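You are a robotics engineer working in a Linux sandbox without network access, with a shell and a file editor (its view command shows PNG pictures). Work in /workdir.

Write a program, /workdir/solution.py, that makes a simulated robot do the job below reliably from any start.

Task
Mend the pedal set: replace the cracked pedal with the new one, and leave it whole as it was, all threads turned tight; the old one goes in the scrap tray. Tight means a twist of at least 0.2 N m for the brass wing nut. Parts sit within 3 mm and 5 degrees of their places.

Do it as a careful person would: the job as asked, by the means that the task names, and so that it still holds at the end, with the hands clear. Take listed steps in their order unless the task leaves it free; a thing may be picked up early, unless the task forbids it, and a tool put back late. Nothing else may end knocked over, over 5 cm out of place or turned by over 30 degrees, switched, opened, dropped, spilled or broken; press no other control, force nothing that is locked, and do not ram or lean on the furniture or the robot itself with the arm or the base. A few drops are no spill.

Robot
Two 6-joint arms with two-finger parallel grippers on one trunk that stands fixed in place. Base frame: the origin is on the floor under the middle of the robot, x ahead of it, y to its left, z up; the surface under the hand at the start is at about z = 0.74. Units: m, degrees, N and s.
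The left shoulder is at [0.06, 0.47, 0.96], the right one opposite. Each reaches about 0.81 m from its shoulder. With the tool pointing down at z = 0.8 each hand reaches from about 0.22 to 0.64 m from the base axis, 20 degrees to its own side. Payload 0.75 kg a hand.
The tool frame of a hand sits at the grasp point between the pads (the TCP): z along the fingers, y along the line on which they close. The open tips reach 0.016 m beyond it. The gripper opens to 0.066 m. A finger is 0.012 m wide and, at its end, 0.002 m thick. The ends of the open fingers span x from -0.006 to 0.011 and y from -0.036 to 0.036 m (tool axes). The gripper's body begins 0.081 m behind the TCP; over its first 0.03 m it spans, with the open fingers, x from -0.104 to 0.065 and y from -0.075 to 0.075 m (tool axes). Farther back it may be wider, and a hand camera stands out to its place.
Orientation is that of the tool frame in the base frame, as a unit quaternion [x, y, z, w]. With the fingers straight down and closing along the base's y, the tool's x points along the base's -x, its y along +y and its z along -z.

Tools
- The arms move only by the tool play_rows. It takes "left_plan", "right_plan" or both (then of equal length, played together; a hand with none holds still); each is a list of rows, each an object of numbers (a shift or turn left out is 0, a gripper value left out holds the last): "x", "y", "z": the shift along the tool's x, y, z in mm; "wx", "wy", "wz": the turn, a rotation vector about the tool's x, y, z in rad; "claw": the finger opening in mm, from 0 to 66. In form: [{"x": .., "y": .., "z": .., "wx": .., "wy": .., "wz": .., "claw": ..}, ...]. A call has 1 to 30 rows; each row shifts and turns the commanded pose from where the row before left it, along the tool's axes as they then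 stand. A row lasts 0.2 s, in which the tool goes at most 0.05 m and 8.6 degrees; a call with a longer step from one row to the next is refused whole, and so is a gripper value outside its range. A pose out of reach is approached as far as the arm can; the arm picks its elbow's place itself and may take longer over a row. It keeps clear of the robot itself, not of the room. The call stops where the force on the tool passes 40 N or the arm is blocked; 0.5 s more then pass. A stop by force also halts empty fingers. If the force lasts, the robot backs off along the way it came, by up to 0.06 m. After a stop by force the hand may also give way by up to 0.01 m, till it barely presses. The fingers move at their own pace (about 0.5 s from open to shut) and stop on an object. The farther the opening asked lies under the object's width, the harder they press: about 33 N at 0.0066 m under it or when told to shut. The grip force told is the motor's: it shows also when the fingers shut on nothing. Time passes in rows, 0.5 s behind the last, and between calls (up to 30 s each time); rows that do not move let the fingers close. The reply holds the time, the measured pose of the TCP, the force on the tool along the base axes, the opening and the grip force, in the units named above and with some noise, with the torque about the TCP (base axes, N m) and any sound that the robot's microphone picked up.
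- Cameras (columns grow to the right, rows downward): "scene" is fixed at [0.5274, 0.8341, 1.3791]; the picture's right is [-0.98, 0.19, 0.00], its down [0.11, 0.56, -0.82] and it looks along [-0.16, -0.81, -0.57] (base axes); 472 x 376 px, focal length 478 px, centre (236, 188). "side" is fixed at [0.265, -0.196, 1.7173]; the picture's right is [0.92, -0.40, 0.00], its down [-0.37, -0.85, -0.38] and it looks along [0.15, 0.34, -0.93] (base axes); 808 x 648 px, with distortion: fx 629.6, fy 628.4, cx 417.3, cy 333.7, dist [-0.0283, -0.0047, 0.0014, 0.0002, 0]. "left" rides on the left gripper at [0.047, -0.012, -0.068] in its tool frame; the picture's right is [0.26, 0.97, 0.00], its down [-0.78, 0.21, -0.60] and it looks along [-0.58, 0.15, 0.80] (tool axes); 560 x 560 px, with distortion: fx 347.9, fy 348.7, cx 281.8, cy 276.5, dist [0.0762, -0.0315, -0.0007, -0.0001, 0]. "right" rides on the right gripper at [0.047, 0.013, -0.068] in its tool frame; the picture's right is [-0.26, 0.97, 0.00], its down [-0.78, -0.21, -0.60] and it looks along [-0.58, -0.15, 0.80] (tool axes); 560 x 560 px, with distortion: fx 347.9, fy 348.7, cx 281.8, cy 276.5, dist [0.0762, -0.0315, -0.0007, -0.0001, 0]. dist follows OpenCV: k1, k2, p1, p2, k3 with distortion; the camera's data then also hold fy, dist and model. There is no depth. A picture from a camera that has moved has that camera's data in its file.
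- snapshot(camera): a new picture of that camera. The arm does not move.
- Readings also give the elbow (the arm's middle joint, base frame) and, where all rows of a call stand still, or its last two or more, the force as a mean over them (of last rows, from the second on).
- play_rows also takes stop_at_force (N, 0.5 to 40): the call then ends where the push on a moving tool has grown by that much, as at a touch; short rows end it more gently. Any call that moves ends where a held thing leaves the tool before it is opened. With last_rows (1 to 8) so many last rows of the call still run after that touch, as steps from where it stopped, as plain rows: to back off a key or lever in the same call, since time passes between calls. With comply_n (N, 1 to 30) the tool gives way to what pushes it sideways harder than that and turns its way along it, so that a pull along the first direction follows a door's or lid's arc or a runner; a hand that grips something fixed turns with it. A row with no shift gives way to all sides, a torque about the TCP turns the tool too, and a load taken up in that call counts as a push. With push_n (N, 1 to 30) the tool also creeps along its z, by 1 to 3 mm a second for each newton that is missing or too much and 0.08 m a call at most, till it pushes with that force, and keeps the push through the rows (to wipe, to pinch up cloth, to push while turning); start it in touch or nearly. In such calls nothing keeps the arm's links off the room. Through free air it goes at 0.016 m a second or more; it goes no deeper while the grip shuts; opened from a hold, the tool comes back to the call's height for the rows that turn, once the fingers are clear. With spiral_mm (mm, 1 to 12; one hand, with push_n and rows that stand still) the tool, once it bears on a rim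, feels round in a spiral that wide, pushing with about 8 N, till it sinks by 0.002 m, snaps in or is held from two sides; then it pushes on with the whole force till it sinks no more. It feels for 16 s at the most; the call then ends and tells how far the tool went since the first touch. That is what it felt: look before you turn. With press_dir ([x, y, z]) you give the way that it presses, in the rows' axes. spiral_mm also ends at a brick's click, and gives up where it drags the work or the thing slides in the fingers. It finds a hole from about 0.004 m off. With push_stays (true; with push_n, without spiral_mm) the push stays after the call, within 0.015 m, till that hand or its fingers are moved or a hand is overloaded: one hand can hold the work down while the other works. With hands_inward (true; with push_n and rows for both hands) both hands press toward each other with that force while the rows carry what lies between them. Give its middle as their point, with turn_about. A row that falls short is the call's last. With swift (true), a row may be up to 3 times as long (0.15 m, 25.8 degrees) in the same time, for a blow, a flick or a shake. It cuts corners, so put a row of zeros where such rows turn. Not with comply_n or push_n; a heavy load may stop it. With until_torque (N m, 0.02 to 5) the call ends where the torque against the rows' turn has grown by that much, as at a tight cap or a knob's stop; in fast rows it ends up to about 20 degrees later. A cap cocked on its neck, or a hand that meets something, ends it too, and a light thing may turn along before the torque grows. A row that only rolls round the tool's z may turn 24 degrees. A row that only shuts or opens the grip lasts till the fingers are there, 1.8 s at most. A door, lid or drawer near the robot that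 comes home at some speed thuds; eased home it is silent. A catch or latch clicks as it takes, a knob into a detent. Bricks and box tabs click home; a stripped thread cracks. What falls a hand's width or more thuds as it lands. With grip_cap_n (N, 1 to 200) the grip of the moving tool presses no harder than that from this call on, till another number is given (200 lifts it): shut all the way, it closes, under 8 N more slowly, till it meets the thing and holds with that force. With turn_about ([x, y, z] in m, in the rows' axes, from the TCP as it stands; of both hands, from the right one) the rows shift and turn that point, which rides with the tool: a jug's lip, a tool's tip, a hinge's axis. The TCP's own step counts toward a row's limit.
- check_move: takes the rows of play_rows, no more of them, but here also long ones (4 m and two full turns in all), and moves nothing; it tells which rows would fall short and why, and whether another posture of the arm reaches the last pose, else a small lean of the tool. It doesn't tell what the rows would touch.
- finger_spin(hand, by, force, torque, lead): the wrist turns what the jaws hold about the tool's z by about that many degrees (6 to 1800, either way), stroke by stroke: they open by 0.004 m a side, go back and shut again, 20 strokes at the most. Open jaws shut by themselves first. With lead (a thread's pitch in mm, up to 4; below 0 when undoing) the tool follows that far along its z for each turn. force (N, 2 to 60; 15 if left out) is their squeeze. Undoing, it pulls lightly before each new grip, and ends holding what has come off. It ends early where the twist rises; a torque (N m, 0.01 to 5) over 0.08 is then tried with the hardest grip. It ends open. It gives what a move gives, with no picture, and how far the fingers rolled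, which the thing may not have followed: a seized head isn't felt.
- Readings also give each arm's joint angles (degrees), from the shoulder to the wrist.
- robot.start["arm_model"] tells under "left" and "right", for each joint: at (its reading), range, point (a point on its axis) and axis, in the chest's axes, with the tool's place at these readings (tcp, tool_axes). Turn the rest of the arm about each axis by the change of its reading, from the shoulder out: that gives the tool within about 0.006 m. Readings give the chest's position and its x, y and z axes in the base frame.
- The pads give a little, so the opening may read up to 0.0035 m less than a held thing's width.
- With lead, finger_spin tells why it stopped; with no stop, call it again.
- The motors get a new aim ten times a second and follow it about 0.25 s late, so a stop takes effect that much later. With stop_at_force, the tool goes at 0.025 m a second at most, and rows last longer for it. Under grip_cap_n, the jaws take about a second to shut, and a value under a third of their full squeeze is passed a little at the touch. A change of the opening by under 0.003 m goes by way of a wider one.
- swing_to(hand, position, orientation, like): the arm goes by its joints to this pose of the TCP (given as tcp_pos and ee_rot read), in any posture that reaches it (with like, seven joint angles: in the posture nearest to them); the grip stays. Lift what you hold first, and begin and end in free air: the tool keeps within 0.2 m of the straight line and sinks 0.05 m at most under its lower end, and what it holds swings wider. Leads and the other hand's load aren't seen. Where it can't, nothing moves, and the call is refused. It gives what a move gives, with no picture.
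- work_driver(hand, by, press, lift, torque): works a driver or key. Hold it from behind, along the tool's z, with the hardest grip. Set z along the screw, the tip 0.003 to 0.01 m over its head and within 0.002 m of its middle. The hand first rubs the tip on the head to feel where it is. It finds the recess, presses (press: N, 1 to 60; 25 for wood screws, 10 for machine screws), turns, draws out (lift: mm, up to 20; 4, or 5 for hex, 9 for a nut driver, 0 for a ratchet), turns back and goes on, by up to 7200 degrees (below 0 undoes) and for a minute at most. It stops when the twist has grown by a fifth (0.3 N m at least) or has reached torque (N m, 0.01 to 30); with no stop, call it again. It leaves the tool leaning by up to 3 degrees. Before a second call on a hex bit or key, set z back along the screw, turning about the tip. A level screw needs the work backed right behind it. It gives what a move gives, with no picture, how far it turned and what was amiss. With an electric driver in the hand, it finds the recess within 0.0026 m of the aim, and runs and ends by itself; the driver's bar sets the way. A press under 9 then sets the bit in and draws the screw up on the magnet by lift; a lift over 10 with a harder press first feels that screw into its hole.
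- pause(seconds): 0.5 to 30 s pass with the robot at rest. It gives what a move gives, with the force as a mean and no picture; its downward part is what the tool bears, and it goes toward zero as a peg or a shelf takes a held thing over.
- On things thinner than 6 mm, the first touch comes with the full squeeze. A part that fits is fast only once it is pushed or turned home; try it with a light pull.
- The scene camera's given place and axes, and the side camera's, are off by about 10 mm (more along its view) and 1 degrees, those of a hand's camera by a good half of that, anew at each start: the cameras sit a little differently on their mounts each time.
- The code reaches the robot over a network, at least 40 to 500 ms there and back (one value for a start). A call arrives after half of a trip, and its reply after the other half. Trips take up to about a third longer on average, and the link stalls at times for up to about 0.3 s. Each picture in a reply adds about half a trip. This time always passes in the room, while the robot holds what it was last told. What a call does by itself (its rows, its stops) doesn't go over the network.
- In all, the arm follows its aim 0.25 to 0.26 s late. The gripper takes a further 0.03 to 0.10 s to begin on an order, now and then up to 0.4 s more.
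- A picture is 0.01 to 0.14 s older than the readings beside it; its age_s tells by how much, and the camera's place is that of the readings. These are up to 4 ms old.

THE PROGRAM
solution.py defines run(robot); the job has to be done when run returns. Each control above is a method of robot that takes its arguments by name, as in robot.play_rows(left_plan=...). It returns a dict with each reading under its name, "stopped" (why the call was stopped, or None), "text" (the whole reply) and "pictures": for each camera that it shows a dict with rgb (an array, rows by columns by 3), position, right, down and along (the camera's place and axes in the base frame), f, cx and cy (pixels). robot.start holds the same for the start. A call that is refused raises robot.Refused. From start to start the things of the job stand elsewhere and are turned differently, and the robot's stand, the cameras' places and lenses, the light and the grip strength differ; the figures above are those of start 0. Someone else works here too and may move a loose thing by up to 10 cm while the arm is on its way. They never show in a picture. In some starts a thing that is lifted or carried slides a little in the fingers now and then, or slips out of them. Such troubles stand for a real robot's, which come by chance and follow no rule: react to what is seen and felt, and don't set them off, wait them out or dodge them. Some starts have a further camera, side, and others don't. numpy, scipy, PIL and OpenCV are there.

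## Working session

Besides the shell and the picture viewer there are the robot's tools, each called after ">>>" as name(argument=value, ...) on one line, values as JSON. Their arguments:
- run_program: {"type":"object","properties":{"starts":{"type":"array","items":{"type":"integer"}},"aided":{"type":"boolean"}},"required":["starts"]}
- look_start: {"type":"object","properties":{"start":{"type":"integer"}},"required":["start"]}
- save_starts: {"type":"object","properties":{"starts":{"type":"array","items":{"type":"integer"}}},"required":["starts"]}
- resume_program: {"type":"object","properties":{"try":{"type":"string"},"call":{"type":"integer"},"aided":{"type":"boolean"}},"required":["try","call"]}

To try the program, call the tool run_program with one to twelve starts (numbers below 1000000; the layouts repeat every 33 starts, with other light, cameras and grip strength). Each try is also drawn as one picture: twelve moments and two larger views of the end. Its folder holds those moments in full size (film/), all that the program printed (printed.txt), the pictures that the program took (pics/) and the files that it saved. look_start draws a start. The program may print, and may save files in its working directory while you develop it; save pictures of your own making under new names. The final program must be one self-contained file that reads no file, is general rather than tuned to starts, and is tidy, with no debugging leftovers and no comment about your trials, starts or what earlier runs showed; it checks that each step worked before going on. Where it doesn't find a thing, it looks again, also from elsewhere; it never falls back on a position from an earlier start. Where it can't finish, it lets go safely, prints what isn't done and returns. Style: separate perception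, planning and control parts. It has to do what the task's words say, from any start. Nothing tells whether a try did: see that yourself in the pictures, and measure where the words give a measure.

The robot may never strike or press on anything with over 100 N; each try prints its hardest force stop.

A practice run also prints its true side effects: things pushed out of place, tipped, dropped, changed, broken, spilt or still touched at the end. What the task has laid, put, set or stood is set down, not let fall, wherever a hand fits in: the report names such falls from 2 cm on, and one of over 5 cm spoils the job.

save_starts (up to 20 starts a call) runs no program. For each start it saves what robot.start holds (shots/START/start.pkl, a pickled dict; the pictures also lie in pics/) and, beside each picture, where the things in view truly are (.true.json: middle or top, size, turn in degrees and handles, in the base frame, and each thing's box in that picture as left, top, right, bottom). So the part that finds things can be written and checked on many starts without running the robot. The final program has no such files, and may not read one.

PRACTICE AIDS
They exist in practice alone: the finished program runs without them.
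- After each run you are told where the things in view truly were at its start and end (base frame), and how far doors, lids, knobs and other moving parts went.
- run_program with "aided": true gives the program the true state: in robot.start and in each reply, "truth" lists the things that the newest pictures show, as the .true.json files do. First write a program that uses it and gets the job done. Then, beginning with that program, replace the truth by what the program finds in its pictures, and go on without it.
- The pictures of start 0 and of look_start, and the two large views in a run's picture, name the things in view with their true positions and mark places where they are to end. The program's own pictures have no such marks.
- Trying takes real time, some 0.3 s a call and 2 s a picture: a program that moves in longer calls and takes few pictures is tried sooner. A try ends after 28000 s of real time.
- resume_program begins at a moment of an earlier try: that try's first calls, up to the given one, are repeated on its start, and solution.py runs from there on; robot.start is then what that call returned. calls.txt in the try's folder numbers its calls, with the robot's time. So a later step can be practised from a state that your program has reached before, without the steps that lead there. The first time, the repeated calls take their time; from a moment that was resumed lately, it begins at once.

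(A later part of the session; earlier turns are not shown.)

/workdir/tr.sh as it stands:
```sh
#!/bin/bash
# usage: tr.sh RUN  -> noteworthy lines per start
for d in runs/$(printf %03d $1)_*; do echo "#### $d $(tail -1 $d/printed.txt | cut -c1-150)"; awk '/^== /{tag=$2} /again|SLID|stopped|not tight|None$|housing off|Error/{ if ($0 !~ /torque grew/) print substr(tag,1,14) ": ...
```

View /workdir/v/m.png

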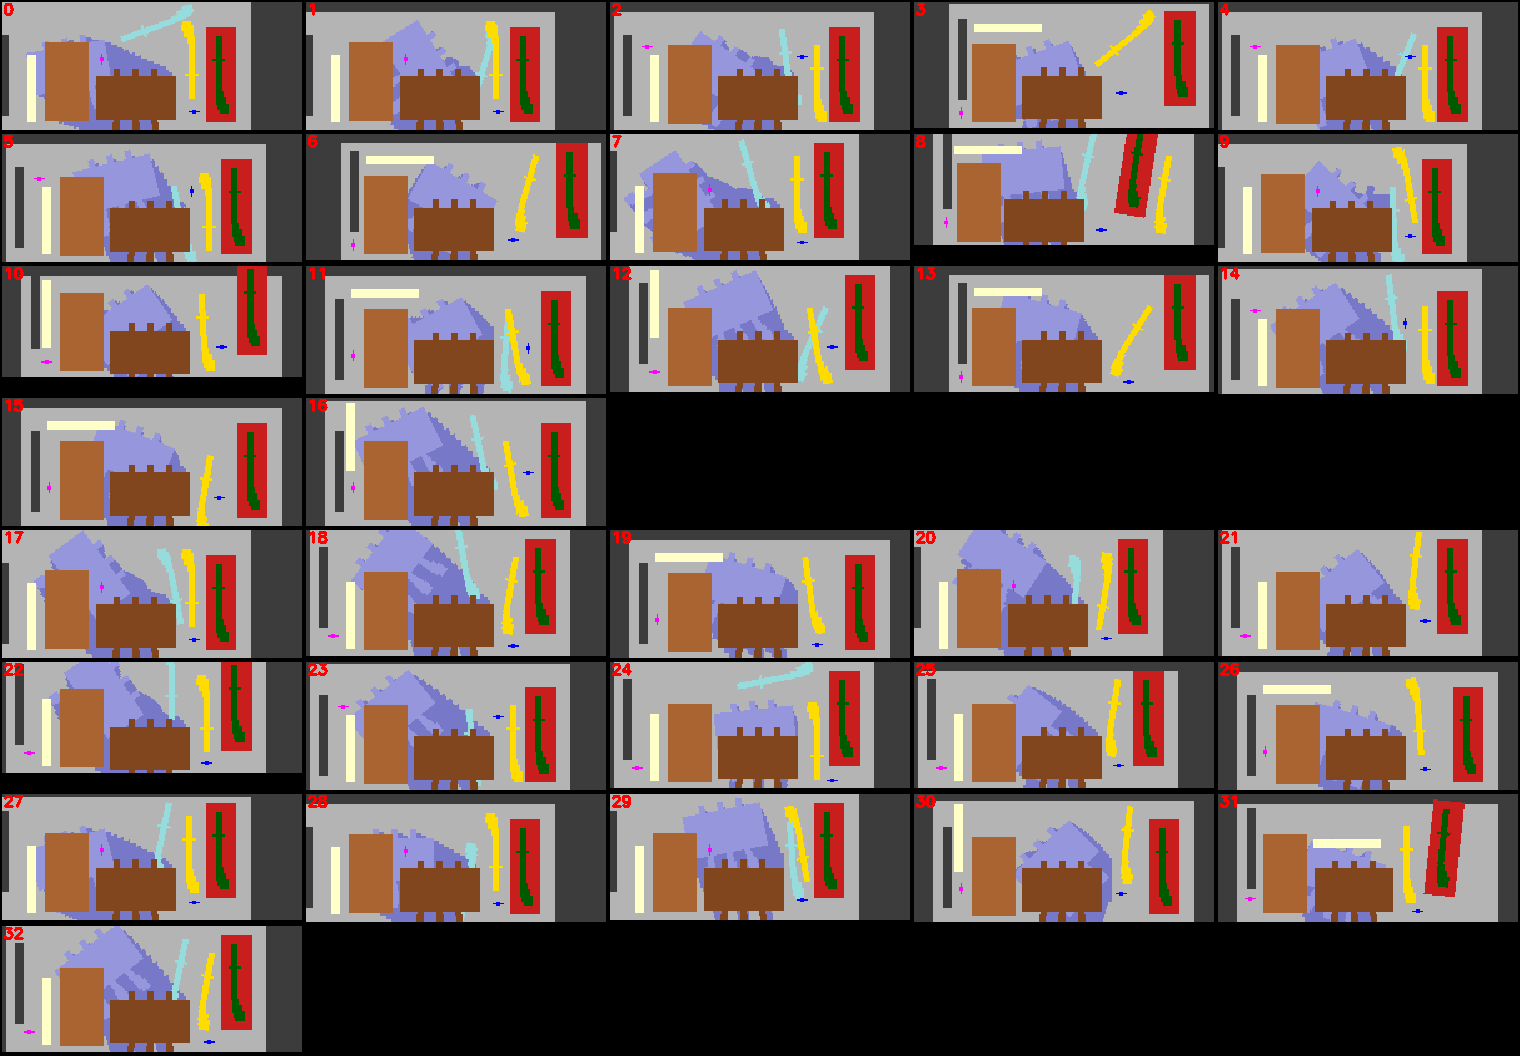

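>>> run_program(starts=[7,8,9,10,24,12,14,15,16,17])

```text
start 7: the program ran to its end; ended at 1961 s after 1022 calls; force stops 0; side effects: none; picture: runs/029_start7/film.png
truly, at the start (base frame, m): pedal housing middle [0.464, 0.279, 0.783], turned -146.0 degrees; left pedal middle [0.503, 0.34, 0.779], turned -146.0 degrees; middle pedal middle [0.448, 0.303, 0.779], turned -146.0 degrees; new pedal middle [0.522, 0.039, 0.75], turned -74.0 degrees; housing cover middle [0.465, 0.278, 0.815], turned -146.0 degrees; brass wing nut middle [0.551, 0.314, 0.822], turned -146.0 degrees; brass wing nut middle [0.398, 0.212, 0.822], turned -146.0 degrees; cracked pedal middle [0.393, 0.267, 0.779], turned -146.0 degrees; brass scrap top [0.477, -0.202, 0.744], turned -90.0 degrees; felt hammer head middle [0.389, 0.565, 0.779], turned -90.0 degrees; hammer rest rail middle [0.482, 0.492, 0.748], turned -1.0 degrees; felt hammer head middle [0.389, 0.597, 0.779], turned -90.0 degrees; felt hammer head middle [0.389, 0.629, 0.779], turned -90.0 degrees; scrap tray middle [0.477, -0.202, 0.754], turned -90.0 degrees; felt hammer head middle [0.389, 0.661, 0.779], turned -90.0 degrees; head rack middle [0.385, 0.645, 0.761], turned -90.0 degrees
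truly, at the end (base frame, m): pedal housing middle [0.466, 0.28, 0.783], turned -147.0 degrees; left pedal middle [0.505, 0.341, 0.779], turned -147.0 degrees; middle pedal middle [0.45, 0.304, 0.779], turned -147.0 degrees; new pedal middle [0.394, 0.268, 0.779], turned -146.0 degrees; housing cover middle [0.466, 0.279, 0.815], turned -146.0 degrees; brass wing nut middle [0.553, 0.315, 0.822], turned -47.0 degrees; brass wing nut middle [0.399, 0.214, 0.822], turned -121.0 degrees; cracked pedal middle [0.478, -0.2, 0.754], turned -90.0 degrees; brass scrap top [0.477, -0.202, 0.744], turned -90.0 degrees; white mailer left front ear middle [0.318, -0.464, 0.741], turned to -0.0 degrees (shut 90.0, open 0.0); felt hammer head middle [0.389, 0.565, 0.779], turned -90.0 degrees; felt hammer head middle [0.389, 0.597, 0.779], turned -90.0 degrees; white mailer left outer wall middle [0.405, -0.457, 0.741], turned to -0.0 degrees (shut 90.0, open 0.0); white mailer left wall top middle [0.405, -0.425, 0.741], turned to 0.0 degrees (shut 90.0, open 0.0); white mailer front wall middle [0.317, -0.58, 0.741], turned to 0.0 degrees (shut 90.0, open 0.0); white mailer left inner wall middle [0.405, -0.393, 0.741], turned to 0.0 degrees (shut 90.0, open 0.0)
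truly, parts that move: white mailer left front ear turns from 90 (shut) to 0 (open) degrees: -0 at the start, -0 to -0 on the way, -0 at the end; white mailer left outer wall turns from 90 (shut) to 0 (open) degrees: -0 at the start, -0 to -0 on the way, -0 at the end; white mailer left wall top turns from 90 (shut) to 0 (open) degrees: 0 at the start, 0 to 0 on the way, 0 at the end; white mailer front wall turns from 90 (shut) to 0 (open) degrees: 0 at the start, 0 to 0 on the way, 0 at the end; white mailer left inner wall turns from 90 (shut) to 0 (open) degrees: 0 at the start, 0 to 0 on the way, 0 at the end; white mailer left back ear turns from 90 (shut) to 0 (open) degrees: 0 at the start, 0 to 0 on the way, 0 at the end
done 1022 t 1960

start 8: the program ran to its end; ended at 325 s after 168 calls; force stops 0; side effects: none; picture: runs/029_start8/film.png
truly, at the start (base frame, m): pedal housing middle [0.539, 0.15, 0.783], turned -84.0 degrees; left pedal middle [0.503, 0.213, 0.779], turned -84.0 degrees; middle pedal middle [0.51, 0.147, 0.779], turned -84.0 degrees; new pedal middle [0.542, -0.055, 0.75], turned -103.0 degrees; housing cover middle [0.539, 0.15, 0.815], turned -84.0 degrees; brass wing nut middle [0.548, 0.244, 0.822], turned -84.0 degrees; brass wing nut middle [0.567, 0.06, 0.822], turned -84.0 degrees; cracked pedal middle [0.516, 0.081, 0.779], turned -84.0 degrees; brass scrap top [0.55, -0.214, 0.744], turned 81.0 degrees; hammer rest rail middle [0.532, 0.392, 0.748], turned -1.0 degrees; felt hammer head middle [0.439, 0.465, 0.779], turned -90.0 degrees; felt hammer head middle [0.439, 0.497, 0.779], turned -90.0 degrees; felt hammer head middle [0.439, 0.529, 0.779], turned -90.0 degrees; scrap tray middle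 [0.55, -0.214, 0.754], turned 81.0 degrees; head rack middle [0.435, 0.545, 0.761], turned -90.0 degrees
truly, at the end (base frame, m): pedal housing middle [0.383, 0.082, 0.783], turned -90.0 degrees; left pedal middle [0.353, 0.148, 0.779], turned -90.0 degrees; middle pedal middle [0.353, 0.082, 0.779], turned -90.0 degrees; new pedal middle [0.449, -0.297, 0.75], turned -99.0 degrees; housing cover middle [0.383, 0.082, 0.815], turned -90.0 degrees; brass wing nut middle [0.4, 0.174, 0.822], turned -90.0 degrees; brass wing nut middle [0.402, -0.01, 0.822], turned -90.0 degrees; cracked pedal middle [0.354, 0.015, 0.779], turned -89.0 degrees; brass scrap top [0.55, -0.214, 0.744], turned 81.0 degrees; white mailer left front ear middle [0.368, -0.564, 0.741], turned to -0.0 degrees (shut 90.0, open 0.0); white mailer left inner wall middle [0.455, -0.493, 0.741], turned to 0.0 degrees (shut 90.0, open 0.0); white mailer left wall top middle [0.455, -0.525, 0.741], turned to 0.0 degrees (shut 90.0, open 0.0); white mailer left outer wall middle [0.455, -0.557, 0.741], turned to -0.0 degrees (shut 90.0, open 0.0); white mailer front wall middle [0.367, -0.68, 0.741], turned to 0.0 degrees (shut 90.0, open 0.0); white mailer left back ear middle [0.542, -0.564, 0.741], turned to 0.0 degrees (shut 90.0, open 0.0); white mailer middle [0.455, -0.68, 0.741], turned -90.0 degrees
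truly, parts that move: white mailer left front ear turns from 90 (shut) to 0 (open) degrees: -0 at the start, -0 to -0 on the way, -0 at the end; white mailer left inner wall turns from 90 (shut) to 0 (open) degrees: 0 at the start, 0 to 0 on the way, 0 at the end; white mailer left wall top turns from 90 (shut) to 0 (open) degrees: 0 at the start, 0 to 0 on the way, 0 at the end; white mailer left outer wall turns from 90 (shut) to 0 (open) degrees: -0 at the start, -0 to -0 on the way, -0 at the end; white mailer left back ear turns from 90 (shut) to 0 (open) degrees: 0 at the start, 0 to 0 on the way, 0 at the end; white mailer front wall turns from 90 (shut) to 0 (open) degrees: 0 at the start, 0 to 0 on the way, 0 at the end
FAILED choose_spots 166 Stuck('there is no room for the bar')

start 9: the program ran to its end; ended at 1421 s after 865 calls; force stops 0; side effects: none; picture: runs/029_start9/film.png
truly, at the start (base frame, m): pedal housing middle [0.438, 0.132, 0.783], turned -134.0 degrees; left pedal middle [0.462, 0.2, 0.779], turned -134.0 degrees; middle pedal middle [0.416, 0.153, 0.779], turned -134.0 degrees; new pedal middle [0.368, -0.069, 0.75], turned -89.0 degrees; housing cover middle [0.438, 0.132, 0.815], turned -134.0 degrees; brass wing nut middle [0.515, 0.185, 0.822], turned -134.0 degrees; brass wing nut middle [0.387, 0.053, 0.822], turned -134.0 degrees; cracked pedal middle [0.37, 0.105, 0.779], turned -134.0 degrees; brass scrap top [0.427, -0.202, 0.744], turned -90.0 degrees; scrap tray middle [0.427, -0.202, 0.754], turned -90.0 degrees; white mailer left inner wall middle [0.355, -0.393, 0.741], turned to 0.0 degrees (shut 90.0, open 0.0); white mailer left wall top middle [0.355, -0.425, 0.741], turned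 to 0.0 degrees (shut 90.0, open 0.0); hammer rest rail middle [0.432, 0.492, 0.748], turned -1.0 degrees; felt hammer head middle [0.338, 0.565, 0.779], turned -90.0 degrees
truly, at the end (base frame, m): pedal housing middle [0.438, 0.13, 0.783], turned -134.0 degrees; left pedal middle [0.463, 0.199, 0.779], turned -134.0 degrees; middle pedal middle [0.417, 0.15, 0.779], turned -134.0 degrees; new pedal middle [0.37, 0.102, 0.779], turned -134.0 degrees; housing cover middle [0.438, 0.129, 0.815], turned -134.0 degrees; brass wing nut middle [0.515, 0.183, 0.822], turned -90.0 degrees; brass wing nut middle [0.387, 0.051, 0.822], turned -106.0 degrees; cracked pedal middle [0.425, -0.201, 0.754], turned -90.0 degrees; brass scrap top [0.427, -0.202, 0.744], turned -90.0 degrees; felt hammer head middle [0.338, 0.565, 0.779], turned -90.0 degrees; felt hammer head middle [0.338, 0.597, 0.779], turned -90.0 degrees; white mailer left front ear middle [0.268, -0.464, 0.741], turned to -0.0 degrees (shut 90.0, open 0.0); white mailer left outer wall middle [0.355, -0.457, 0.741], turned to -0.0 degrees (shut 90.0, open 0.0); white mailer left wall top middle [0.355, -0.425, 0.741], turned to 0.0 degrees (shut 90.0, open 0.0); felt hammer head middle [0.338, 0.629, 0.779], turned -90.0 degrees; white mailer left inner wall middle [0.355, -0.393, 0.741], turned to 0.0 degrees (shut 90.0, open 0.0)
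truly, parts that move: white mailer left inner wall turns from 90 (shut) to 0 (open) degrees: 0 at the start, 0 to 0 on the way, 0 at the end; white mailer left wall top turns from 90 (shut) to 0 (open) degrees: 0 at the start, 0 to 0 on the way, 0 at the end; white mailer left front ear turns from 90 (shut) to 0 (open) degrees: -0 at the start, -0 to -0 on the way, -0 at the end; white mailer left outer wall turns from 90 (shut) to 0 (open) degrees: -0 at the start, -0 to -0 on the way, -0 at the end; white mailer front wall turns from 90 (shut) to 0 (open) degrees: 0 at the start, 0 to 0 on the way, 0 at the end; white mailer left back ear turns from 90 (shut) to 0 (open) degrees: 0 at the start, 0 to 0 on the way, 0 at the end
done 865 t 1421

start 10: the program ran to its end; ended at 1381 s after 855 calls; force stops 0; side effects: none; picture: runs/029_start10/film.png
truly, at the start (base frame, m): pedal housing middle [0.473, 0.098, 0.783], turned -55.0 degrees; left pedal middle [0.41, 0.135, 0.779], turned -55.0 degrees; middle pedal middle [0.449, 0.081, 0.779], turned -55.0 degrees; new pedal middle [0.449, -0.152, 0.75], turned -87.0 degrees; housing cover middle [0.473, 0.098, 0.815], turned -55.0 degrees; brass wing nut middle [0.434, 0.184, 0.822], turned -55.0 degrees; brass wing nut middle [0.541, 0.034, 0.822], turned -55.0 degrees; cracked pedal middle [0.487, 0.027, 0.779], turned -55.0 degrees; brass scrap top [0.527, -0.302, 0.744], turned -90.0 degrees; felt hammer head middle [0.438, 0.465, 0.779], turned -90.0 degrees; hammer rest rail middle [0.532, 0.392, 0.748], turned -1.0 degrees; felt hammer head middle [0.438, 0.497, 0.779], turned -90.0 degrees; felt hammer head middle [0.438, 0.529, 0.779], turned -90.0 degrees; scrap tray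 middle [0.527, -0.302, 0.754], turned -90.0 degrees; felt hammer head middle [0.438, 0.561, 0.779], turned -90.0 degrees; head rack middle [0.434, 0.545, 0.761], turned -90.0 degrees
truly, at the end (base frame, m): pedal housing middle [0.381, 0.032, 0.783], turned -89.0 degrees; left pedal middle [0.35, 0.098, 0.779], turned -88.0 degrees; middle pedal middle [0.351, 0.031, 0.779], turned -88.0 degrees; new pedal middle [0.353, -0.035, 0.779], turned -89.0 degrees; housing cover middle [0.381, 0.033, 0.815], turned -89.0 degrees; brass wing nut middle [0.397, 0.124, 0.822], turned -151.0 degrees; brass wing nut middle [0.435, -0.067, 0.819], turned 126.0 degrees; cracked pedal middle [0.528, -0.302, 0.754], turned -90.0 degrees; brass scrap top [0.527, -0.302, 0.744], turned -90.0 degrees; felt hammer head middle [0.438, 0.465, 0.779], turned -90.0 degrees; felt hammer head middle [0.438, 0.497, 0.779], turned -90.0 degrees; felt hammer head middle [0.438, 0.529, 0.779], turned -90.0 degrees; felt hammer head middle [0.438, 0.561, 0.779], turned -90.0 degrees; felt hammer head middle [0.438, 0.593, 0.779], turned -90.0 degrees; head rack middle [0.434, 0.545, 0.761], turned -90.0 degrees; felt hammer head middle [0.438, 0.625, 0.779], turned -90.0 degrees
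truly, parts that move: white mailer left front ear turns from 90 (shut) to 0 (open) degrees: -0 at the start, -0 to -0 on the way, -0 at the end; white mailer left inner wall turns from 90 (shut) to 0 (open) degrees: 0 at the start, 0 to 0 on the way, 0 at the end; white mailer left wall top turns from 90 (shut) to 0 (open) degrees: 0 at the start, 0 to 0 on the way, 0 at the end; white mailer left outer wall turns from 90 (shut) to 0 (open) degrees: -0 at the start, -0 to -0 on the way, -0 at the end; white mailer front wall turns from 90 (shut) to 0 (open) degrees: 0 at the start, 0 to 0 on the way, 0 at the end; white mailer left back ear turns from 90 (shut) to 0 (open) degrees: 0 at the start, 0 to 0 on the way, 0 at the end
FAILED fasten_rightnut 853 Stuck('the fingers did not get the right nut')

start 24: the program ran to its end; ended at 308 s after 202 calls; force stops 4, the hardest at 40 N; side effects: none; picture: runs/029_start24/film.png
truly, at the start (base frame, m): pedal housing middle [0.438, 0.034, 0.783], turned -84.0 degrees; left pedal middle [0.402, 0.097, 0.779], turned -84.0 degrees; middle pedal middle [0.409, 0.031, 0.779], turned -84.0 degrees; new pedal middle [0.612, -0.03, 0.75], turned 11.0 degrees; housing cover middle [0.439, 0.034, 0.815], turned -84.0 degrees; brass wing nut middle [0.447, 0.128, 0.822], turned -84.0 degrees; brass wing nut middle [0.466, -0.055, 0.822], turned -84.0 degrees; cracked pedal middle [0.416, -0.035, 0.779], turned -84.0 degrees; brass scrap top [0.477, -0.252, 0.744], turned -90.0 degrees; scrap tray middle [0.477, -0.252, 0.754], turned -90.0 degrees; white mailer left inner wall middle [0.405, -0.443, 0.741], turned to 0.0 degrees (shut 90.0, open 0.0); white mailer left wall top middle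 [0.405, -0.475, 0.741], turned to 0.0 degrees (shut 90.0, open 0.0)
truly, at the end (base frame, m): pedal housing middle [0.338, 0.03, 0.783], turned -89.0 degrees; left pedal middle [0.307, 0.096, 0.779], turned -90.0 degrees; middle pedal middle [0.308, 0.03, 0.779], turned -90.0 degrees; new pedal middle [0.431, -0.153, 0.75], turned 90.0 degrees; housing cover middle [0.338, 0.03, 0.815], turned -89.0 degrees; brass wing nut middle [0.355, 0.122, 0.822], turned 24.0 degrees; brass wing nut middle [0.357, -0.062, 0.822], turned -89.0 degrees; cracked pedal middle [0.308, -0.037, 0.779], turned -89.0 degrees; brass scrap top [0.477, -0.252, 0.744], turned -90.0 degrees; white mailer left front ear middle [0.318, -0.514, 0.741], turned to -0.0 degrees (shut 90.0, open 0.0); white mailer left wall top middle [0.405, -0.475, 0.741], turned to 0.0 degrees (shut 90.0, open 0.0); white mailer left inner wall middle [0.405, -0.443, 0.741], turned to 0.0 degrees (shut 90.0, open 0.0); white mailer left outer wall middle [0.405, -0.507, 0.741], turned to -0.0 degrees (shut 90.0, open 0.0); white mailer front wall middle [0.318, -0.63, 0.741], turned to 0.0 degrees (shut 90.0, open 0.0); white mailer middle [0.405, -0.63, 0.741], turned -90.0 degrees; white mailer left back ear middle [0.492, -0.514, 0.741], turned to 0.0 degrees (shut 90.0, open 0.0)
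truly, parts that move: white mailer left inner wall turns from 90 (shut) to 0 (open) degrees: 0 at the start, 0 to 0 on the way, 0 at the end; white mailer left wall top turns from 90 (shut) to 0 (open) degrees: 0 at the start, 0 to 0 on the way, 0 at the end; white mailer left front ear turns from 90 (shut) to 0 (open) degrees: -0 at the start, -0 to -0 on the way, -0 at the end; white mailer left outer wall turns from 90 (shut) to 0 (open) degrees: -0 at the start, -0 to -0 on the way, -0 at the end; white mailer front wall turns from 90 (shut) to 0 (open) degrees: 0 at the start, 0 to 0 on the way, 0 at the end; white mailer left back ear turns from 90 (shut) to 0 (open) degrees: 0 at the start, 0 to 0 on the way, 0 at the end
FAILED take_off_leftnut 200 Stuck('the fingers do not get round the left nut')

start 12: the program ran to its end; ended at 1726 s after 1041 calls; force stops 0; side effects: none; picture: runs/029_start12/film.png
truly, at the start (base frame, m): pedal housing middle [0.531, 0.121, 0.783], turned -66.0 degrees; left pedal middle [0.477, 0.169, 0.779], turned -66.0 degrees; middle pedal middle [0.504, 0.109, 0.779], turned -66.0 degrees; new pedal middle [0.41, -0.147, 0.75], turned -114.0 degrees; housing cover middle [0.531, 0.121, 0.815], turned -66.0 degrees; brass wing nut middle [0.51, 0.212, 0.822], turned -66.0 degrees; brass wing nut middle [0.586, 0.045, 0.822], turned -66.0 degrees; cracked pedal middle [0.531, 0.048, 0.779], turned -66.0 degrees; brass scrap top [0.477, -0.302, 0.744], turned -90.0 degrees; scrap tray middle [0.477, -0.302, 0.754], turned -90.0 degrees; hammer rest rail middle [0.482, 0.392, 0.748], turned -1.0 degrees; felt hammer head middle [0.389, 0.465, 0.779], turned -90.0 degrees; felt hammer head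 middle [0.389, 0.497, 0.779], turned -90.0 degrees
truly, at the end (base frame, m): pedal housing middle [0.533, 0.119, 0.783], turned -66.0 degrees; left pedal middle [0.479, 0.167, 0.779], turned -66.0 degrees; middle pedal middle [0.506, 0.107, 0.779], turned -66.0 degrees; new pedal middle [0.533, 0.046, 0.779], turned -66.0 degrees; housing cover middle [0.533, 0.12, 0.815], turned -66.0 degrees; brass wing nut middle [0.512, 0.211, 0.822], turned 40.0 degrees; brass wing nut middle [0.587, 0.043, 0.822], turned -35.0 degrees; cracked pedal middle [0.477, -0.3, 0.754], turned -90.0 degrees; brass scrap top [0.477, -0.302, 0.744], turned -90.0 degrees; felt hammer head middle [0.389, 0.465, 0.779], turned -90.0 degrees; felt hammer head middle [0.389, 0.497, 0.779], turned -90.0 degrees; felt hammer head middle [0.389, 0.529, 0.779], turned -90.0 degrees; felt hammer head middle [0.389, 0.561, 0.779], turned -90.0 degrees; felt hammer head middle [0.389, 0.593, 0.779], turned -90.0 degrees; head rack middle [0.385, 0.545, 0.761], turned -90.0 degrees; white mailer left front ear middle [0.318, -0.564, 0.741], turned to -0.0 degrees (shut 90.0, open 0.0)
truly, parts that move: white mailer left front ear turns from 90 (shut) to 0 (open) degrees: -0 at the start, -0 to -0 on the way, -0 at the end; white mailer left inner wall turns from 90 (shut) to 0 (open) degrees: 0 at the start, 0 to 0 on the way, 0 at the end; white mailer left wall top turns from 90 (shut) to 0 (open) degrees: 0 at the start, 0 to 0 on the way, 0 at the end; white mailer left outer wall turns from 90 (shut) to 0 (open) degrees: -0 at the start, -0 to -0 on the way, -0 at the end; white mailer front wall turns from 90 (shut) to 0 (open) degrees: 0 at the start, 0 to 0 on the way, 0 at the end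; white mailer left back ear turns from 90 (shut) to 0 (open) degrees: 0 at the start, 0 to 0 on the way, 0 at the end
done 1041 t 1726

start 14: the program ran to its end; ended at 1778 s after 871 calls; force stops 0; side effects: none; picture: runs/029_start14/film.png
truly, at the start (base frame, m): pedal housing middle [0.482, 0.191, 0.783], turned -57.0 degrees; left pedal middle [0.42, 0.23, 0.779], turned -57.0 degrees; middle pedal middle [0.457, 0.174, 0.779], turned -57.0 degrees; new pedal middle [0.511, -0.068, 0.75], turned -83.0 degrees; housing cover middle [0.482, 0.191, 0.815], turned -57.0 degrees; brass wing nut middle [0.447, 0.278, 0.822], turned -57.0 degrees; brass wing nut middle [0.547, 0.123, 0.822], turned -57.0 degrees; cracked pedal middle [0.493, 0.119, 0.779], turned -57.0 degrees; brass scrap top [0.427, -0.252, 0.744], turned -90.0 degrees; hammer rest rail middle [0.432, 0.442, 0.748], turned -1.0 degrees; felt hammer head middle [0.338, 0.515, 0.779], turned -90.0 degrees; felt hammer head middle [0.338, 0.547, 0.779], turned -90.0 degrees; felt hammer head middle [0.338, 0.579, 0.779], turned -90.0 degrees; felt hammer head middle [0.338, 0.611, 0.779], turned -90.0 degrees; hammer jig middle [0.502, 0.63, 0.828], turned -90.0 degrees; head rack middle [0.334, 0.595, 0.761], turned -90.0 degrees
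truly, at the end (base frame, m): pedal housing middle [0.482, 0.192, 0.783], turned -57.0 degrees; left pedal middle [0.42, 0.231, 0.779], turned -57.0 degrees; middle pedal middle [0.457, 0.176, 0.779], turned -57.0 degrees; new pedal middle [0.493, 0.12, 0.779], turned -57.0 degrees; housing cover middle [0.481, 0.192, 0.815], turned -57.0 degrees; brass wing nut middle [0.447, 0.279, 0.822], turned 43.0 degrees; brass wing nut middle [0.547, 0.125, 0.822], turned 74.0 degrees; cracked pedal middle [0.428, -0.251, 0.754], turned -90.0 degrees; brass scrap top [0.427, -0.252, 0.744], turned -90.0 degrees; felt hammer head middle [0.338, 0.515, 0.779], turned -90.0 degrees; felt hammer head middle [0.338, 0.547, 0.779], turned -90.0 degrees; felt hammer head middle [0.338, 0.579, 0.779], turned -90.0 degrees; felt hammer head middle [0.338, 0.611, 0.779], turned -90.0 degrees; white mailer left front ear middle [0.268, -0.514, 0.741], turned to -0.0 degrees (shut 90.0, open 0.0); white mailer left wall top middle [0.355, -0.475, 0.741], turned to 0.0 degrees (shut 90.0, open 0.0); white mailer left inner wall middle [0.355, -0.443, 0.741], turned to 0.0 degrees (shut 90.0, open 0.0)
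truly, parts that move: white mailer left front ear turns from 90 (shut) to 0 (open) degrees: -0 at the start, -0 to -0 on the way, -0 at the end; white mailer left wall top turns from 90 (shut) to 0 (open) degrees: 0 at the start, 0 to 0 on the way, 0 at the end; white mailer left inner wall turns from 90 (shut) to 0 (open) degrees: 0 at the start, 0 to 0 on the way, 0 at the end; white mailer left outer wall turns from 90 (shut) to 0 (open) degrees: -0 at the start, -0 to -0 on the way, -0 at the end; white mailer left back ear turns from 90 (shut) to 0 (open) degrees: 0 at the start, 0 to 0 on the way, 0 at the end; white mailer front wall turns from 90 (shut) to 0 (open) degrees: 0 at the start, 0 to 0 on the way, 0 at the end
done 871 t 1778

start 15: the program ran to its end; ended at 1728 s after 979 calls; force stops 0; side effects: none; picture: runs/029_start15/film.png
truly, at the start (base frame, m): pedal housing middle [0.481, 0.089, 0.783], turned -111.0 degrees; left pedal middle [0.477, 0.162, 0.779], turned -111.0 degrees; middle pedal middle [0.453, 0.1, 0.779], turned -111.0 degrees; new pedal middle [0.354, -0.153, 0.75], turned -100.0 degrees; housing cover middle [0.481, 0.089, 0.815], turned -111.0 degrees; brass wing nut middle [0.531, 0.168, 0.822], turned -111.0 degrees; brass wing nut middle [0.465, -0.003, 0.822], turned -111.0 degrees; cracked pedal middle [0.429, 0.038, 0.779], turned -111.0 degrees; brass scrap top [0.427, -0.302, 0.744], turned -90.0 degrees; scrap tray middle [0.427, -0.302, 0.754], turned -90.0 degrees
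truly, at the end (base frame, m): pedal housing middle [0.481, 0.089, 0.783], turned -111.0 degrees; left pedal middle [0.477, 0.161, 0.779], turned -111.0 degrees; middle pedal middle [0.453, 0.099, 0.779], turned -111.0 degrees; new pedal middle [0.429, 0.037, 0.779], turned -111.0 degrees; housing cover middle [0.481, 0.089, 0.815], turned -111.0 degrees; brass wing nut middle [0.531, 0.168, 0.822], turned -3.0 degrees; brass wing nut middle [0.464, -0.004, 0.822], turned -81.0 degrees; cracked pedal middle [0.429, -0.303, 0.754], turned -90.0 degrees; brass scrap top [0.426, -0.305, 0.744], turned -90.0 degrees; felt hammer head middle [0.339, 0.465, 0.779], turned -90.0 degrees; felt hammer head middle [0.339, 0.497, 0.779], turned -90.0 degrees; felt hammer head middle [0.339, 0.529, 0.779], turned -90.0 degrees; felt hammer head middle [0.339, 0.561, 0.779], turned -90.0 degrees; head rack middle [0.335, 0.545, 0.761], turned -90.0 degrees; white mailer left inner wall middle [0.355, -0.493, 0.741], turned to 0.0 degrees (shut 90.0, open 0.0); white mailer left wall top middle [0.355, -0.525, 0.741], turned to 0.0 degrees (shut 90.0, open 0.0)
truly, parts that move: white mailer left inner wall turns from 90 (shut) to 0 (open) degrees: 0 at the start, 0 to 0 on the way, 0 at the end; white mailer left wall top turns from 90 (shut) to 0 (open) degrees: 0 at the start, 0 to 0 on the way, 0 at the end; white mailer left front ear turns from 90 (shut) to 0 (open) degrees: -0 at the start, -0 to -0 on the way, -0 at the end; white mailer left outer wall turns from 90 (shut) to 0 (open) degrees: -0 at the start, -0 to -0 on the way, -0 at the end; white mailer left back ear turns from 90 (shut) to 0 (open) degrees: 0 at the start, 0 to 0 on the way, 0 at the end; white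 mailer front wall turns from 90 (shut) to 0 (open) degrees: 0 at the start, 0 to 0 on the way, 0 at the end
done 979 t 1728

start 16: the program ran to its end; ended at 935 s after 596 calls; force stops 3, the hardest at 43 N; side effects: none; picture: runs/029_start16/film.png
truly, at the start (base frame, m): pedal housing middle [0.516, 0.205, 0.783], turned -64.0 degrees; left pedal middle [0.46, 0.252, 0.779], turned -64.0 degrees; middle pedal middle [0.489, 0.192, 0.779], turned -64.0 degrees; new pedal middle [0.486, -0.066, 0.75], turned -78.0 degrees; housing cover middle [0.516, 0.206, 0.815], turned -64.0 degrees; brass wing nut middle [0.492, 0.296, 0.822], turned -64.0 degrees; brass wing nut middle [0.573, 0.131, 0.822], turned -64.0 degrees; cracked pedal middle [0.518, 0.133, 0.779], turned -64.0 degrees; brass scrap top [0.427, -0.302, 0.744], turned -90.0 degrees; felt hammer head middle [0.339, 0.465, 0.779], turned -90.0 degrees; hammer rest rail middle [0.432, 0.392, 0.748], turned -1.0 degrees; felt hammer head middle [0.339, 0.497, 0.779], turned -90.0 degrees; felt hammer head middle [0.339, 0.529, 0.779], turned -90.0 degrees; felt hammer head middle [0.339, 0.561, 0.779], turned -90.0 degrees; head rack middle [0.335, 0.545, 0.761], turned -90.0 degrees; scrap tray middle [0.427, -0.302, 0.754], turned -90.0 degrees
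truly, at the end (base frame, m): pedal housing middle [0.467, 0.161, 0.783], turned -90.0 degrees; left pedal middle [0.437, 0.228, 0.779], turned -90.0 degrees; middle pedal middle [0.438, 0.161, 0.779], turned -90.0 degrees; new pedal middle [0.438, 0.095, 0.779], turned -90.0 degrees; keeper bar middle [0.477, 0.162, 0.79], turned -96.0 degrees; housing cover middle [0.435, 0.353, 0.759], turned 0.0 degrees; brass wing nut middle [0.285, 0.398, 0.749], turned -143.0 degrees; brass wing nut middle [0.424, -0.207, 0.749], turned -89.0 degrees; cracked pedal middle [0.426, -0.302, 0.754], turned -90.0 degrees; brass scrap top [0.427, -0.302, 0.744], turned -90.0 degrees; white mailer left inner wall middle [0.355, -0.493, 0.741], turned to 0.0 degrees (shut 90.0, open 0.0); white mailer left wall top middle [0.355, -0.525, 0.741], turned to 0.0 degrees (shut 90.0, open 0.0); white mailer left front ear middle [0.268, -0.564, 0.741], turned to -0.0 degrees (shut 90.0, open 0.0); white mailer left outer wall middle [0.355, -0.557, 0.741], turned to -0.0 degrees (shut 90.0, open 0.0); white mailer left back ear middle [0.442, -0.564, 0.741], turned to 0.0 degrees (shut 90.0, open 0.0); scrap tray middle [0.427, -0.302, 0.754], turned -90.0 degrees
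truly, parts that move: white mailer left inner wall turns from 90 (shut) to 0 (open) degrees: 0 at the start, 0 to 0 on the way, 0 at the end; white mailer left wall top turns from 90 (shut) to 0 (open) degrees: 0 at the start, 0 to 0 on the way, 0 at the end; white mailer left front ear turns from 90 (shut) to 0 (open) degrees: -0 at the start, -0 to -0 on the way, -0 at the end; white mailer left outer wall turns from 90 (shut) to 0 (open) degrees: -0 at the start, -0 to -0 on the way, -0 at the end; white mailer left back ear turns from 90 (shut) to 0 (open) degrees: 0 at the start, 0 to 0 on the way, 0 at the end; white mailer front wall turns from 90 (shut) to 0 (open) degrees: 0 at the start, 0 to 0 on the way, 0 at the end
FAILED put_in_bar 594 Stuck('the bar is not to be found')

start 17: the program ran to its end; ended at 1484 s after 915 calls; force stops 0; side effects: none; picture: runs/029_start17/film.png
truly, at the start (base frame, m): pedal housing middle [0.518, 0.22, 0.783], turned -143.0 degrees; left pedal middle [0.553, 0.284, 0.779], turned -143.0 degrees; middle pedal middle [0.5, 0.244, 0.779], turned -143.0 degrees; new pedal middle [0.482, -0.044, 0.75], turned 101.0 degrees; housing cover middle [0.518, 0.22, 0.815], turned -143.0 degrees; brass wing nut middle [0.603, 0.261, 0.822], turned -143.0 degrees; brass wing nut middle [0.456, 0.15, 0.822], turned -143.0 degrees; cracked pedal middle [0.448, 0.204, 0.779], turned -143.0 degrees; brass scrap top [0.427, -0.202, 0.744], turned -90.0 degrees; scrap tray middle [0.427, -0.202, 0.754], turned -90.0 degrees; hammer rest rail middle [0.432, 0.492, 0.748], turned -1.0 degrees; felt hammer head middle [0.339, 0.565, 0.779], turned -90.0 degrees; felt hammer head middle [0.339, 0.597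, 0.779], turned -90.0 degrees; felt hammer head middle [0.339, 0.629, 0.779], turned -90.0 degrees; leaflet middle [0.773, 0.138, 0.873], turned -90.0 degrees; felt hammer head middle [0.339, 0.661, 0.779], turned -90.0 degrees
truly, at the end (base frame, m): pedal housing middle [0.518, 0.22, 0.783], turned -143.0 degrees; left pedal middle [0.554, 0.284, 0.779], turned -143.0 degrees; middle pedal middle [0.5, 0.244, 0.779], turned -143.0 degrees; new pedal middle [0.447, 0.204, 0.779], turned -143.0 degrees; housing cover middle [0.518, 0.22, 0.815], turned -143.0 degrees; brass wing nut middle [0.602, 0.261, 0.822], turned -45.0 degrees; brass wing nut middle [0.455, 0.15, 0.822], turned -125.0 degrees; cracked pedal middle [0.426, -0.202, 0.754], turned -90.0 degrees; brass scrap top [0.427, -0.202, 0.744], turned -90.0 degrees; felt hammer head middle [0.339, 0.565, 0.779], turned -90.0 degrees; white mailer left front ear middle [0.268, -0.464, 0.741], turned to -0.0 degrees (shut 90.0, open 0.0); felt hammer head middle [0.339, 0.597, 0.779], turned -90.0 degrees; white mailer left outer wall middle [0.355, -0.457, 0.741], turned to -0.0 degrees (shut 90.0, open 0.0); white mailer left wall top middle [0.355, -0.425, 0.741], turned to 0.0 degrees (shut 90.0, open 0.0); white mailer left inner wall middle [0.355, -0.393, 0.741], turned to 0.0 degrees (shut 90.0, open 0.0); felt hammer head middle [0.339, 0.629, 0.779], turned -90.0 degrees
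truly, parts that move: white mailer left front ear turns from 90 (shut) to 0 (open) degrees: -0 at the start, -0 to -0 on the way, -0 at the end; white mailer left outer wall turns from 90 (shut) to 0 (open) degrees: -0 at the start, -0 to -0 on the way, -0 at the end; white mailer left wall top turns from 90 (shut) to 0 (open) degrees: 0 at the start, 0 to 0 on the way, 0 at the end; white mailer left inner wall turns from 90 (shut) to 0 (open) degrees: 0 at the start, 0 to 0 on the way, 0 at the end; white mailer front wall turns from 90 (shut) to 0 (open) degrees: 0 at the start, 0 to 0 on the way, 0 at the end; white mailer left back ear turns from 90 (shut) to 0 (open) degrees: 0 at the start, 0 to 0 on the way, 0 at the end
done 915 t 1484
```

```bash
cd /workdir
./tr.sh 29 140
```

```text
#### runs/029_start10 FAILED fasten_rightnut 853 Stuck('the fingers did not get the right nut')
arrange: housing off [-2.58 -1.33  0.    0.    0.   -0.69]
take_off_cover:  held firm 0.31 29 [ 0.16  0.02 -1.51 -0.52  4.06  6.39] slid 0.94 87 [-2.02 -0.04 -1.36 -1.25 51.81 -1.1 ] SLID
put_in_newpeda:  held firm 0.52 37 [ 0.09  0.11  0.28  0.49 -3.93 -3.82] slid 0.76 55 [-5.16  0.1   0.32 -0.41 -0.65 -2.84] SLID
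fasten_leftnut:again: the left nut was not where it had been
fasten_rightnu:again: the fingers did not get the right nut
fasten_rightnu:again: the fingers did not get the right nut
fasten_rightnu:again: the fingers did not get the right nut
fasten_rightnu:again: the fingers did not get the right nut
fasten_rightnu:again: the fingers did not get the right nut
fasten_rightnu:again: the fingers did not get the right nut
strokes 12
#### runs/029_start12 done 1041 t 1726
arrange:  held firm 0.71 45 [-0.08 -0.01  0.25  0.15 -1.34 -2.74] slid 0.91 62 [ -3.07  -0.41   4.9    2.3  -33.21 -11.29] SLID
arrange: housing off [  0.41  -1.94   0.     0.     0.   -17.52]
scrap_pedal:  held firm 0.57 43 [ 0.04 -0.   -0.28 -0.23  2.39 -2.94] slid 0.73 55 [  6.3    0.     1.14  -0.03 -28.68  -3.1 ] SLID
fasten_rightnu: seek right nut True None
restore: housing off [-3.18  5.62 -0.    0.   -0.    9.05]
restore: housing off [ 1.27  1.01 -0.    0.   -0.   -5.28]
strokes 12 12
#### runs/029_start14 done 871 t 1778
arrange: housing off [  1.81  -1.78   0.     0.     0.   -10.52]
restore: housing off [-1.35  1.69  0.    0.   -0.    1.29]
restore: housing off [-1.34  0.59  0.    0.   -0.   -0.25]
strokes 12 12
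#### runs/029_start15 done 979 t 1728
arrange: housing off [-0.18 -1.95  0.    0.    0.   -6.23]
put_in_newpeda:  held firm 0.51 36 [-0.06  0.01  0.17  0.42 -0.76 -0.8 ] slid 0.66 47 [-3.29  0.09  0.33 -0.84  0.43 -4.58] SLID
put_in_newpeda:  held firm 0.31 22 [-0.04  0.04 -0.49  0.32  3.3  -3.68] slid 0.69 47 [-3.6   0.01 -8.64  0.78 97.66 -3.71] SLID
put_in_newpeda:  held firm 0.62 42 [-0.32 -0.01 -0.69 -1.73  5.17 -0.58] slid 0.79 54 [ 6.57  0.06 -1.69 -0.38 -9.5  -3.44] SLID
restore: housing off [-4.06  1.94 -0.    0.    0.   13.85]
restore: housing off [ 0.06 -1.87 -0.    0.    0.    8.77]
restore: housing off [-0.61 -0.05 -0.    0.    0.    1.63]
strokes 12 12
#### runs/029_start16 FAILED put_in_bar 594 Stuck('the bar is not to be found')
arrange: housing off [  1.76  -2.38   0.     0.     0.   -41.81]
arrange: housing off [-2.29  1.69  0.    0.    0.    3.51]
put_in_bar:  held firm 0.46 41 [-0.    0.    1.01 -0.17 -0.63 -5.68] slid 0.93 86 [   0.78   -0.01   -3.51    0.3  -160.01   -2.75] SLID
put_in_bar:  held firm 0.59 53 [ 0.04 -0.01 -4.29 -2.6  -1.9  10.48] slid 0.94 84 [  2.39  -0.01  -0.23  -5.97 -80.96  12.39] SLID
put_in_bar:  [546] stopped in row 3 (left hand): the force on the tool passed its limit at 40 N (the readings are from after the stop); the commanded p
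put_in_bar:  held firm 0.51 47 [ 0.04 -0.02 -3.51  3.51  3.14 -6.11] slid 0.83 74 [   1.17    0.01    1.54    1.56 -182.31   -2.87] SLID
put_in_bar:  held firm 0.38 33 [-0.11 -0.04 -2.85  7.65 -6.09 -9.91] slid 0.74 64 [  2.14   0.02   0.68   4.65 -78.94  -6.04] SLID
put_in_bar:  held firm 0.57 43 [ 0.02 -0.01 -3.66  2.58 -0.41 -2.4 ] slid 0.90 64 [  -1.81   -0.     -0.63    0.11 -168.99    0.2 ] SLID
put_in_bar:  [567] stopped in row 2 (left hand): the force on the tool passed its limit at 40 N (the readings are from after the stop); the commanded p
put_in_bar:  held firm 0.61 44 [ 0.02  0.01  1.35  3.69 -5.59 -2.79] slid 0.90 66 [ -3.26  -0.    -2.93   2.02 -62.48  -1.3 ] SLID
put_in_bar:  [569] stopped in row 24 (left hand): the arm was blocked (hand on something outside); the commanded pose is now the measured one
put_in_bar:  [571] left hand out of reach, approached as far as the arm can: row 2 (row 2: joint 2 at its end (1 is at the shoulder); short by 0.024 m 
put_in_bar:  [573] left hand out of reach, approached as far as the arm can: row 2 (row 2: joint 2 at its end (1 is at the shoulder); short by 0.037 m 
put_in_bar:again: the bar does not go in
put_in_bar: seek bar True None
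put_in_bar: seek bar False None
put_in_bar: seek bar False None
put_in_bar: seek bar False None
strokes
#### runs/029_start17 done 915 t 1484
arrange: housing off [  -6.13    1.22    0.      0.      0.   -131.06]
arrange: housing off [-0.05 -0.17  0.    0.    0.    0.89]
take_off_leftn:  held firm 0.59 26 [ -0.14  -0.04   0.14   0.25  -0.44 321.83] slid 0.94 45 [  2.33  -0.     2.62  -0.51 -13.92  13.74] SLID
restore: housing off [  4.82  -0.13  -0.     0.    -0.   109.2 ]
restore: housing off [-0.21 -0.72 -0.    0.   -0.   -5.49]
strokes 12 12
#### runs/029_start24 FAILED take_off_leftnut 200 Stuck('the fingers do not get round the left nut')
arrange: housing off [-1.96  1.36  0.    0.    0.    2.35]
take_off_leftn:  [160] stopped in row 3 (left hand): the force on the tool passed its limit at 40 N (the readings are from after the stop); the commanded p
take_off_leftn:again: the fingers did not get the left nut
take_off_leftn:  [162] stopped in row 2 (left hand): the force on the tool passed its limit at 40 N (the readings are from after the stop); the commanded p
take_off_leftn:  [170] stopped in row 3 (left hand): the force on the tool passed its limit at 40 N (the readings are from after the stop); the commanded p
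take_off_leftn:again: the fingers do not get round the left nut
take_off_leftn:  [172] stopped in row 2 (left hand): the force on the tool passed its limit at 40 N (the readings are from after the stop); the commanded p
take_off_leftn:  [174] stopped in row 9 (left hand): the held thing left the tool; the commanded pose is now the measured one
take_off_leftn:again: the left nut was not where it had been
take_off_leftn:again: the fingers do not get round the left nut
take_off_leftn:again: the fingers do not get round the left nut
take_off_leftn:again: the fingers do not get round the left nut
strokes
#### runs/029_start7 done 1022 t 1960
arrange:again: the new pedal was not where it had been
arrange: housing off [   1.94    1.11    0.      0.      0.   -101.74]
arrange: housing off [-0.18 -1.6   0.    0.    0.   -0.28]
fasten_rightnu:  held firm 0.48 21 [  -0.12    0.46   -1.59   -0.19   -3.16 -134.44] slid 0.93 42 [-2.61  0.03 -1.23  0.02  9.85  4.67] SLID
restore: housing off [  6.8    0.37   0.    -0.    -0.   103.47]
restore: housing off [-1.51 -0.17  0.   -0.   -0.   -2.57]
strokes 12 12
#### runs/029_start8 FAILED choose_spots 166 Stuck('there is no room for the bar')
arrange:again: the fingers do not get round the new pedal
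arrange: housing off [-0.91 -0.17  0.    0.    0.   -3.3 ]
strokes
#### runs/029_start9 done 865 t 1421
arrange: housing off [  -9.01    2.76    0.      0.      0.   -204.43]
arrange: housing off [ 1.47  1.8   0.    0.    0.   22.28]
fasten_leftnut: seek left nut True None
restore: housing off [-0.71 -0.26  0.   -0.    0.    0.14]
strokes 13 12
```

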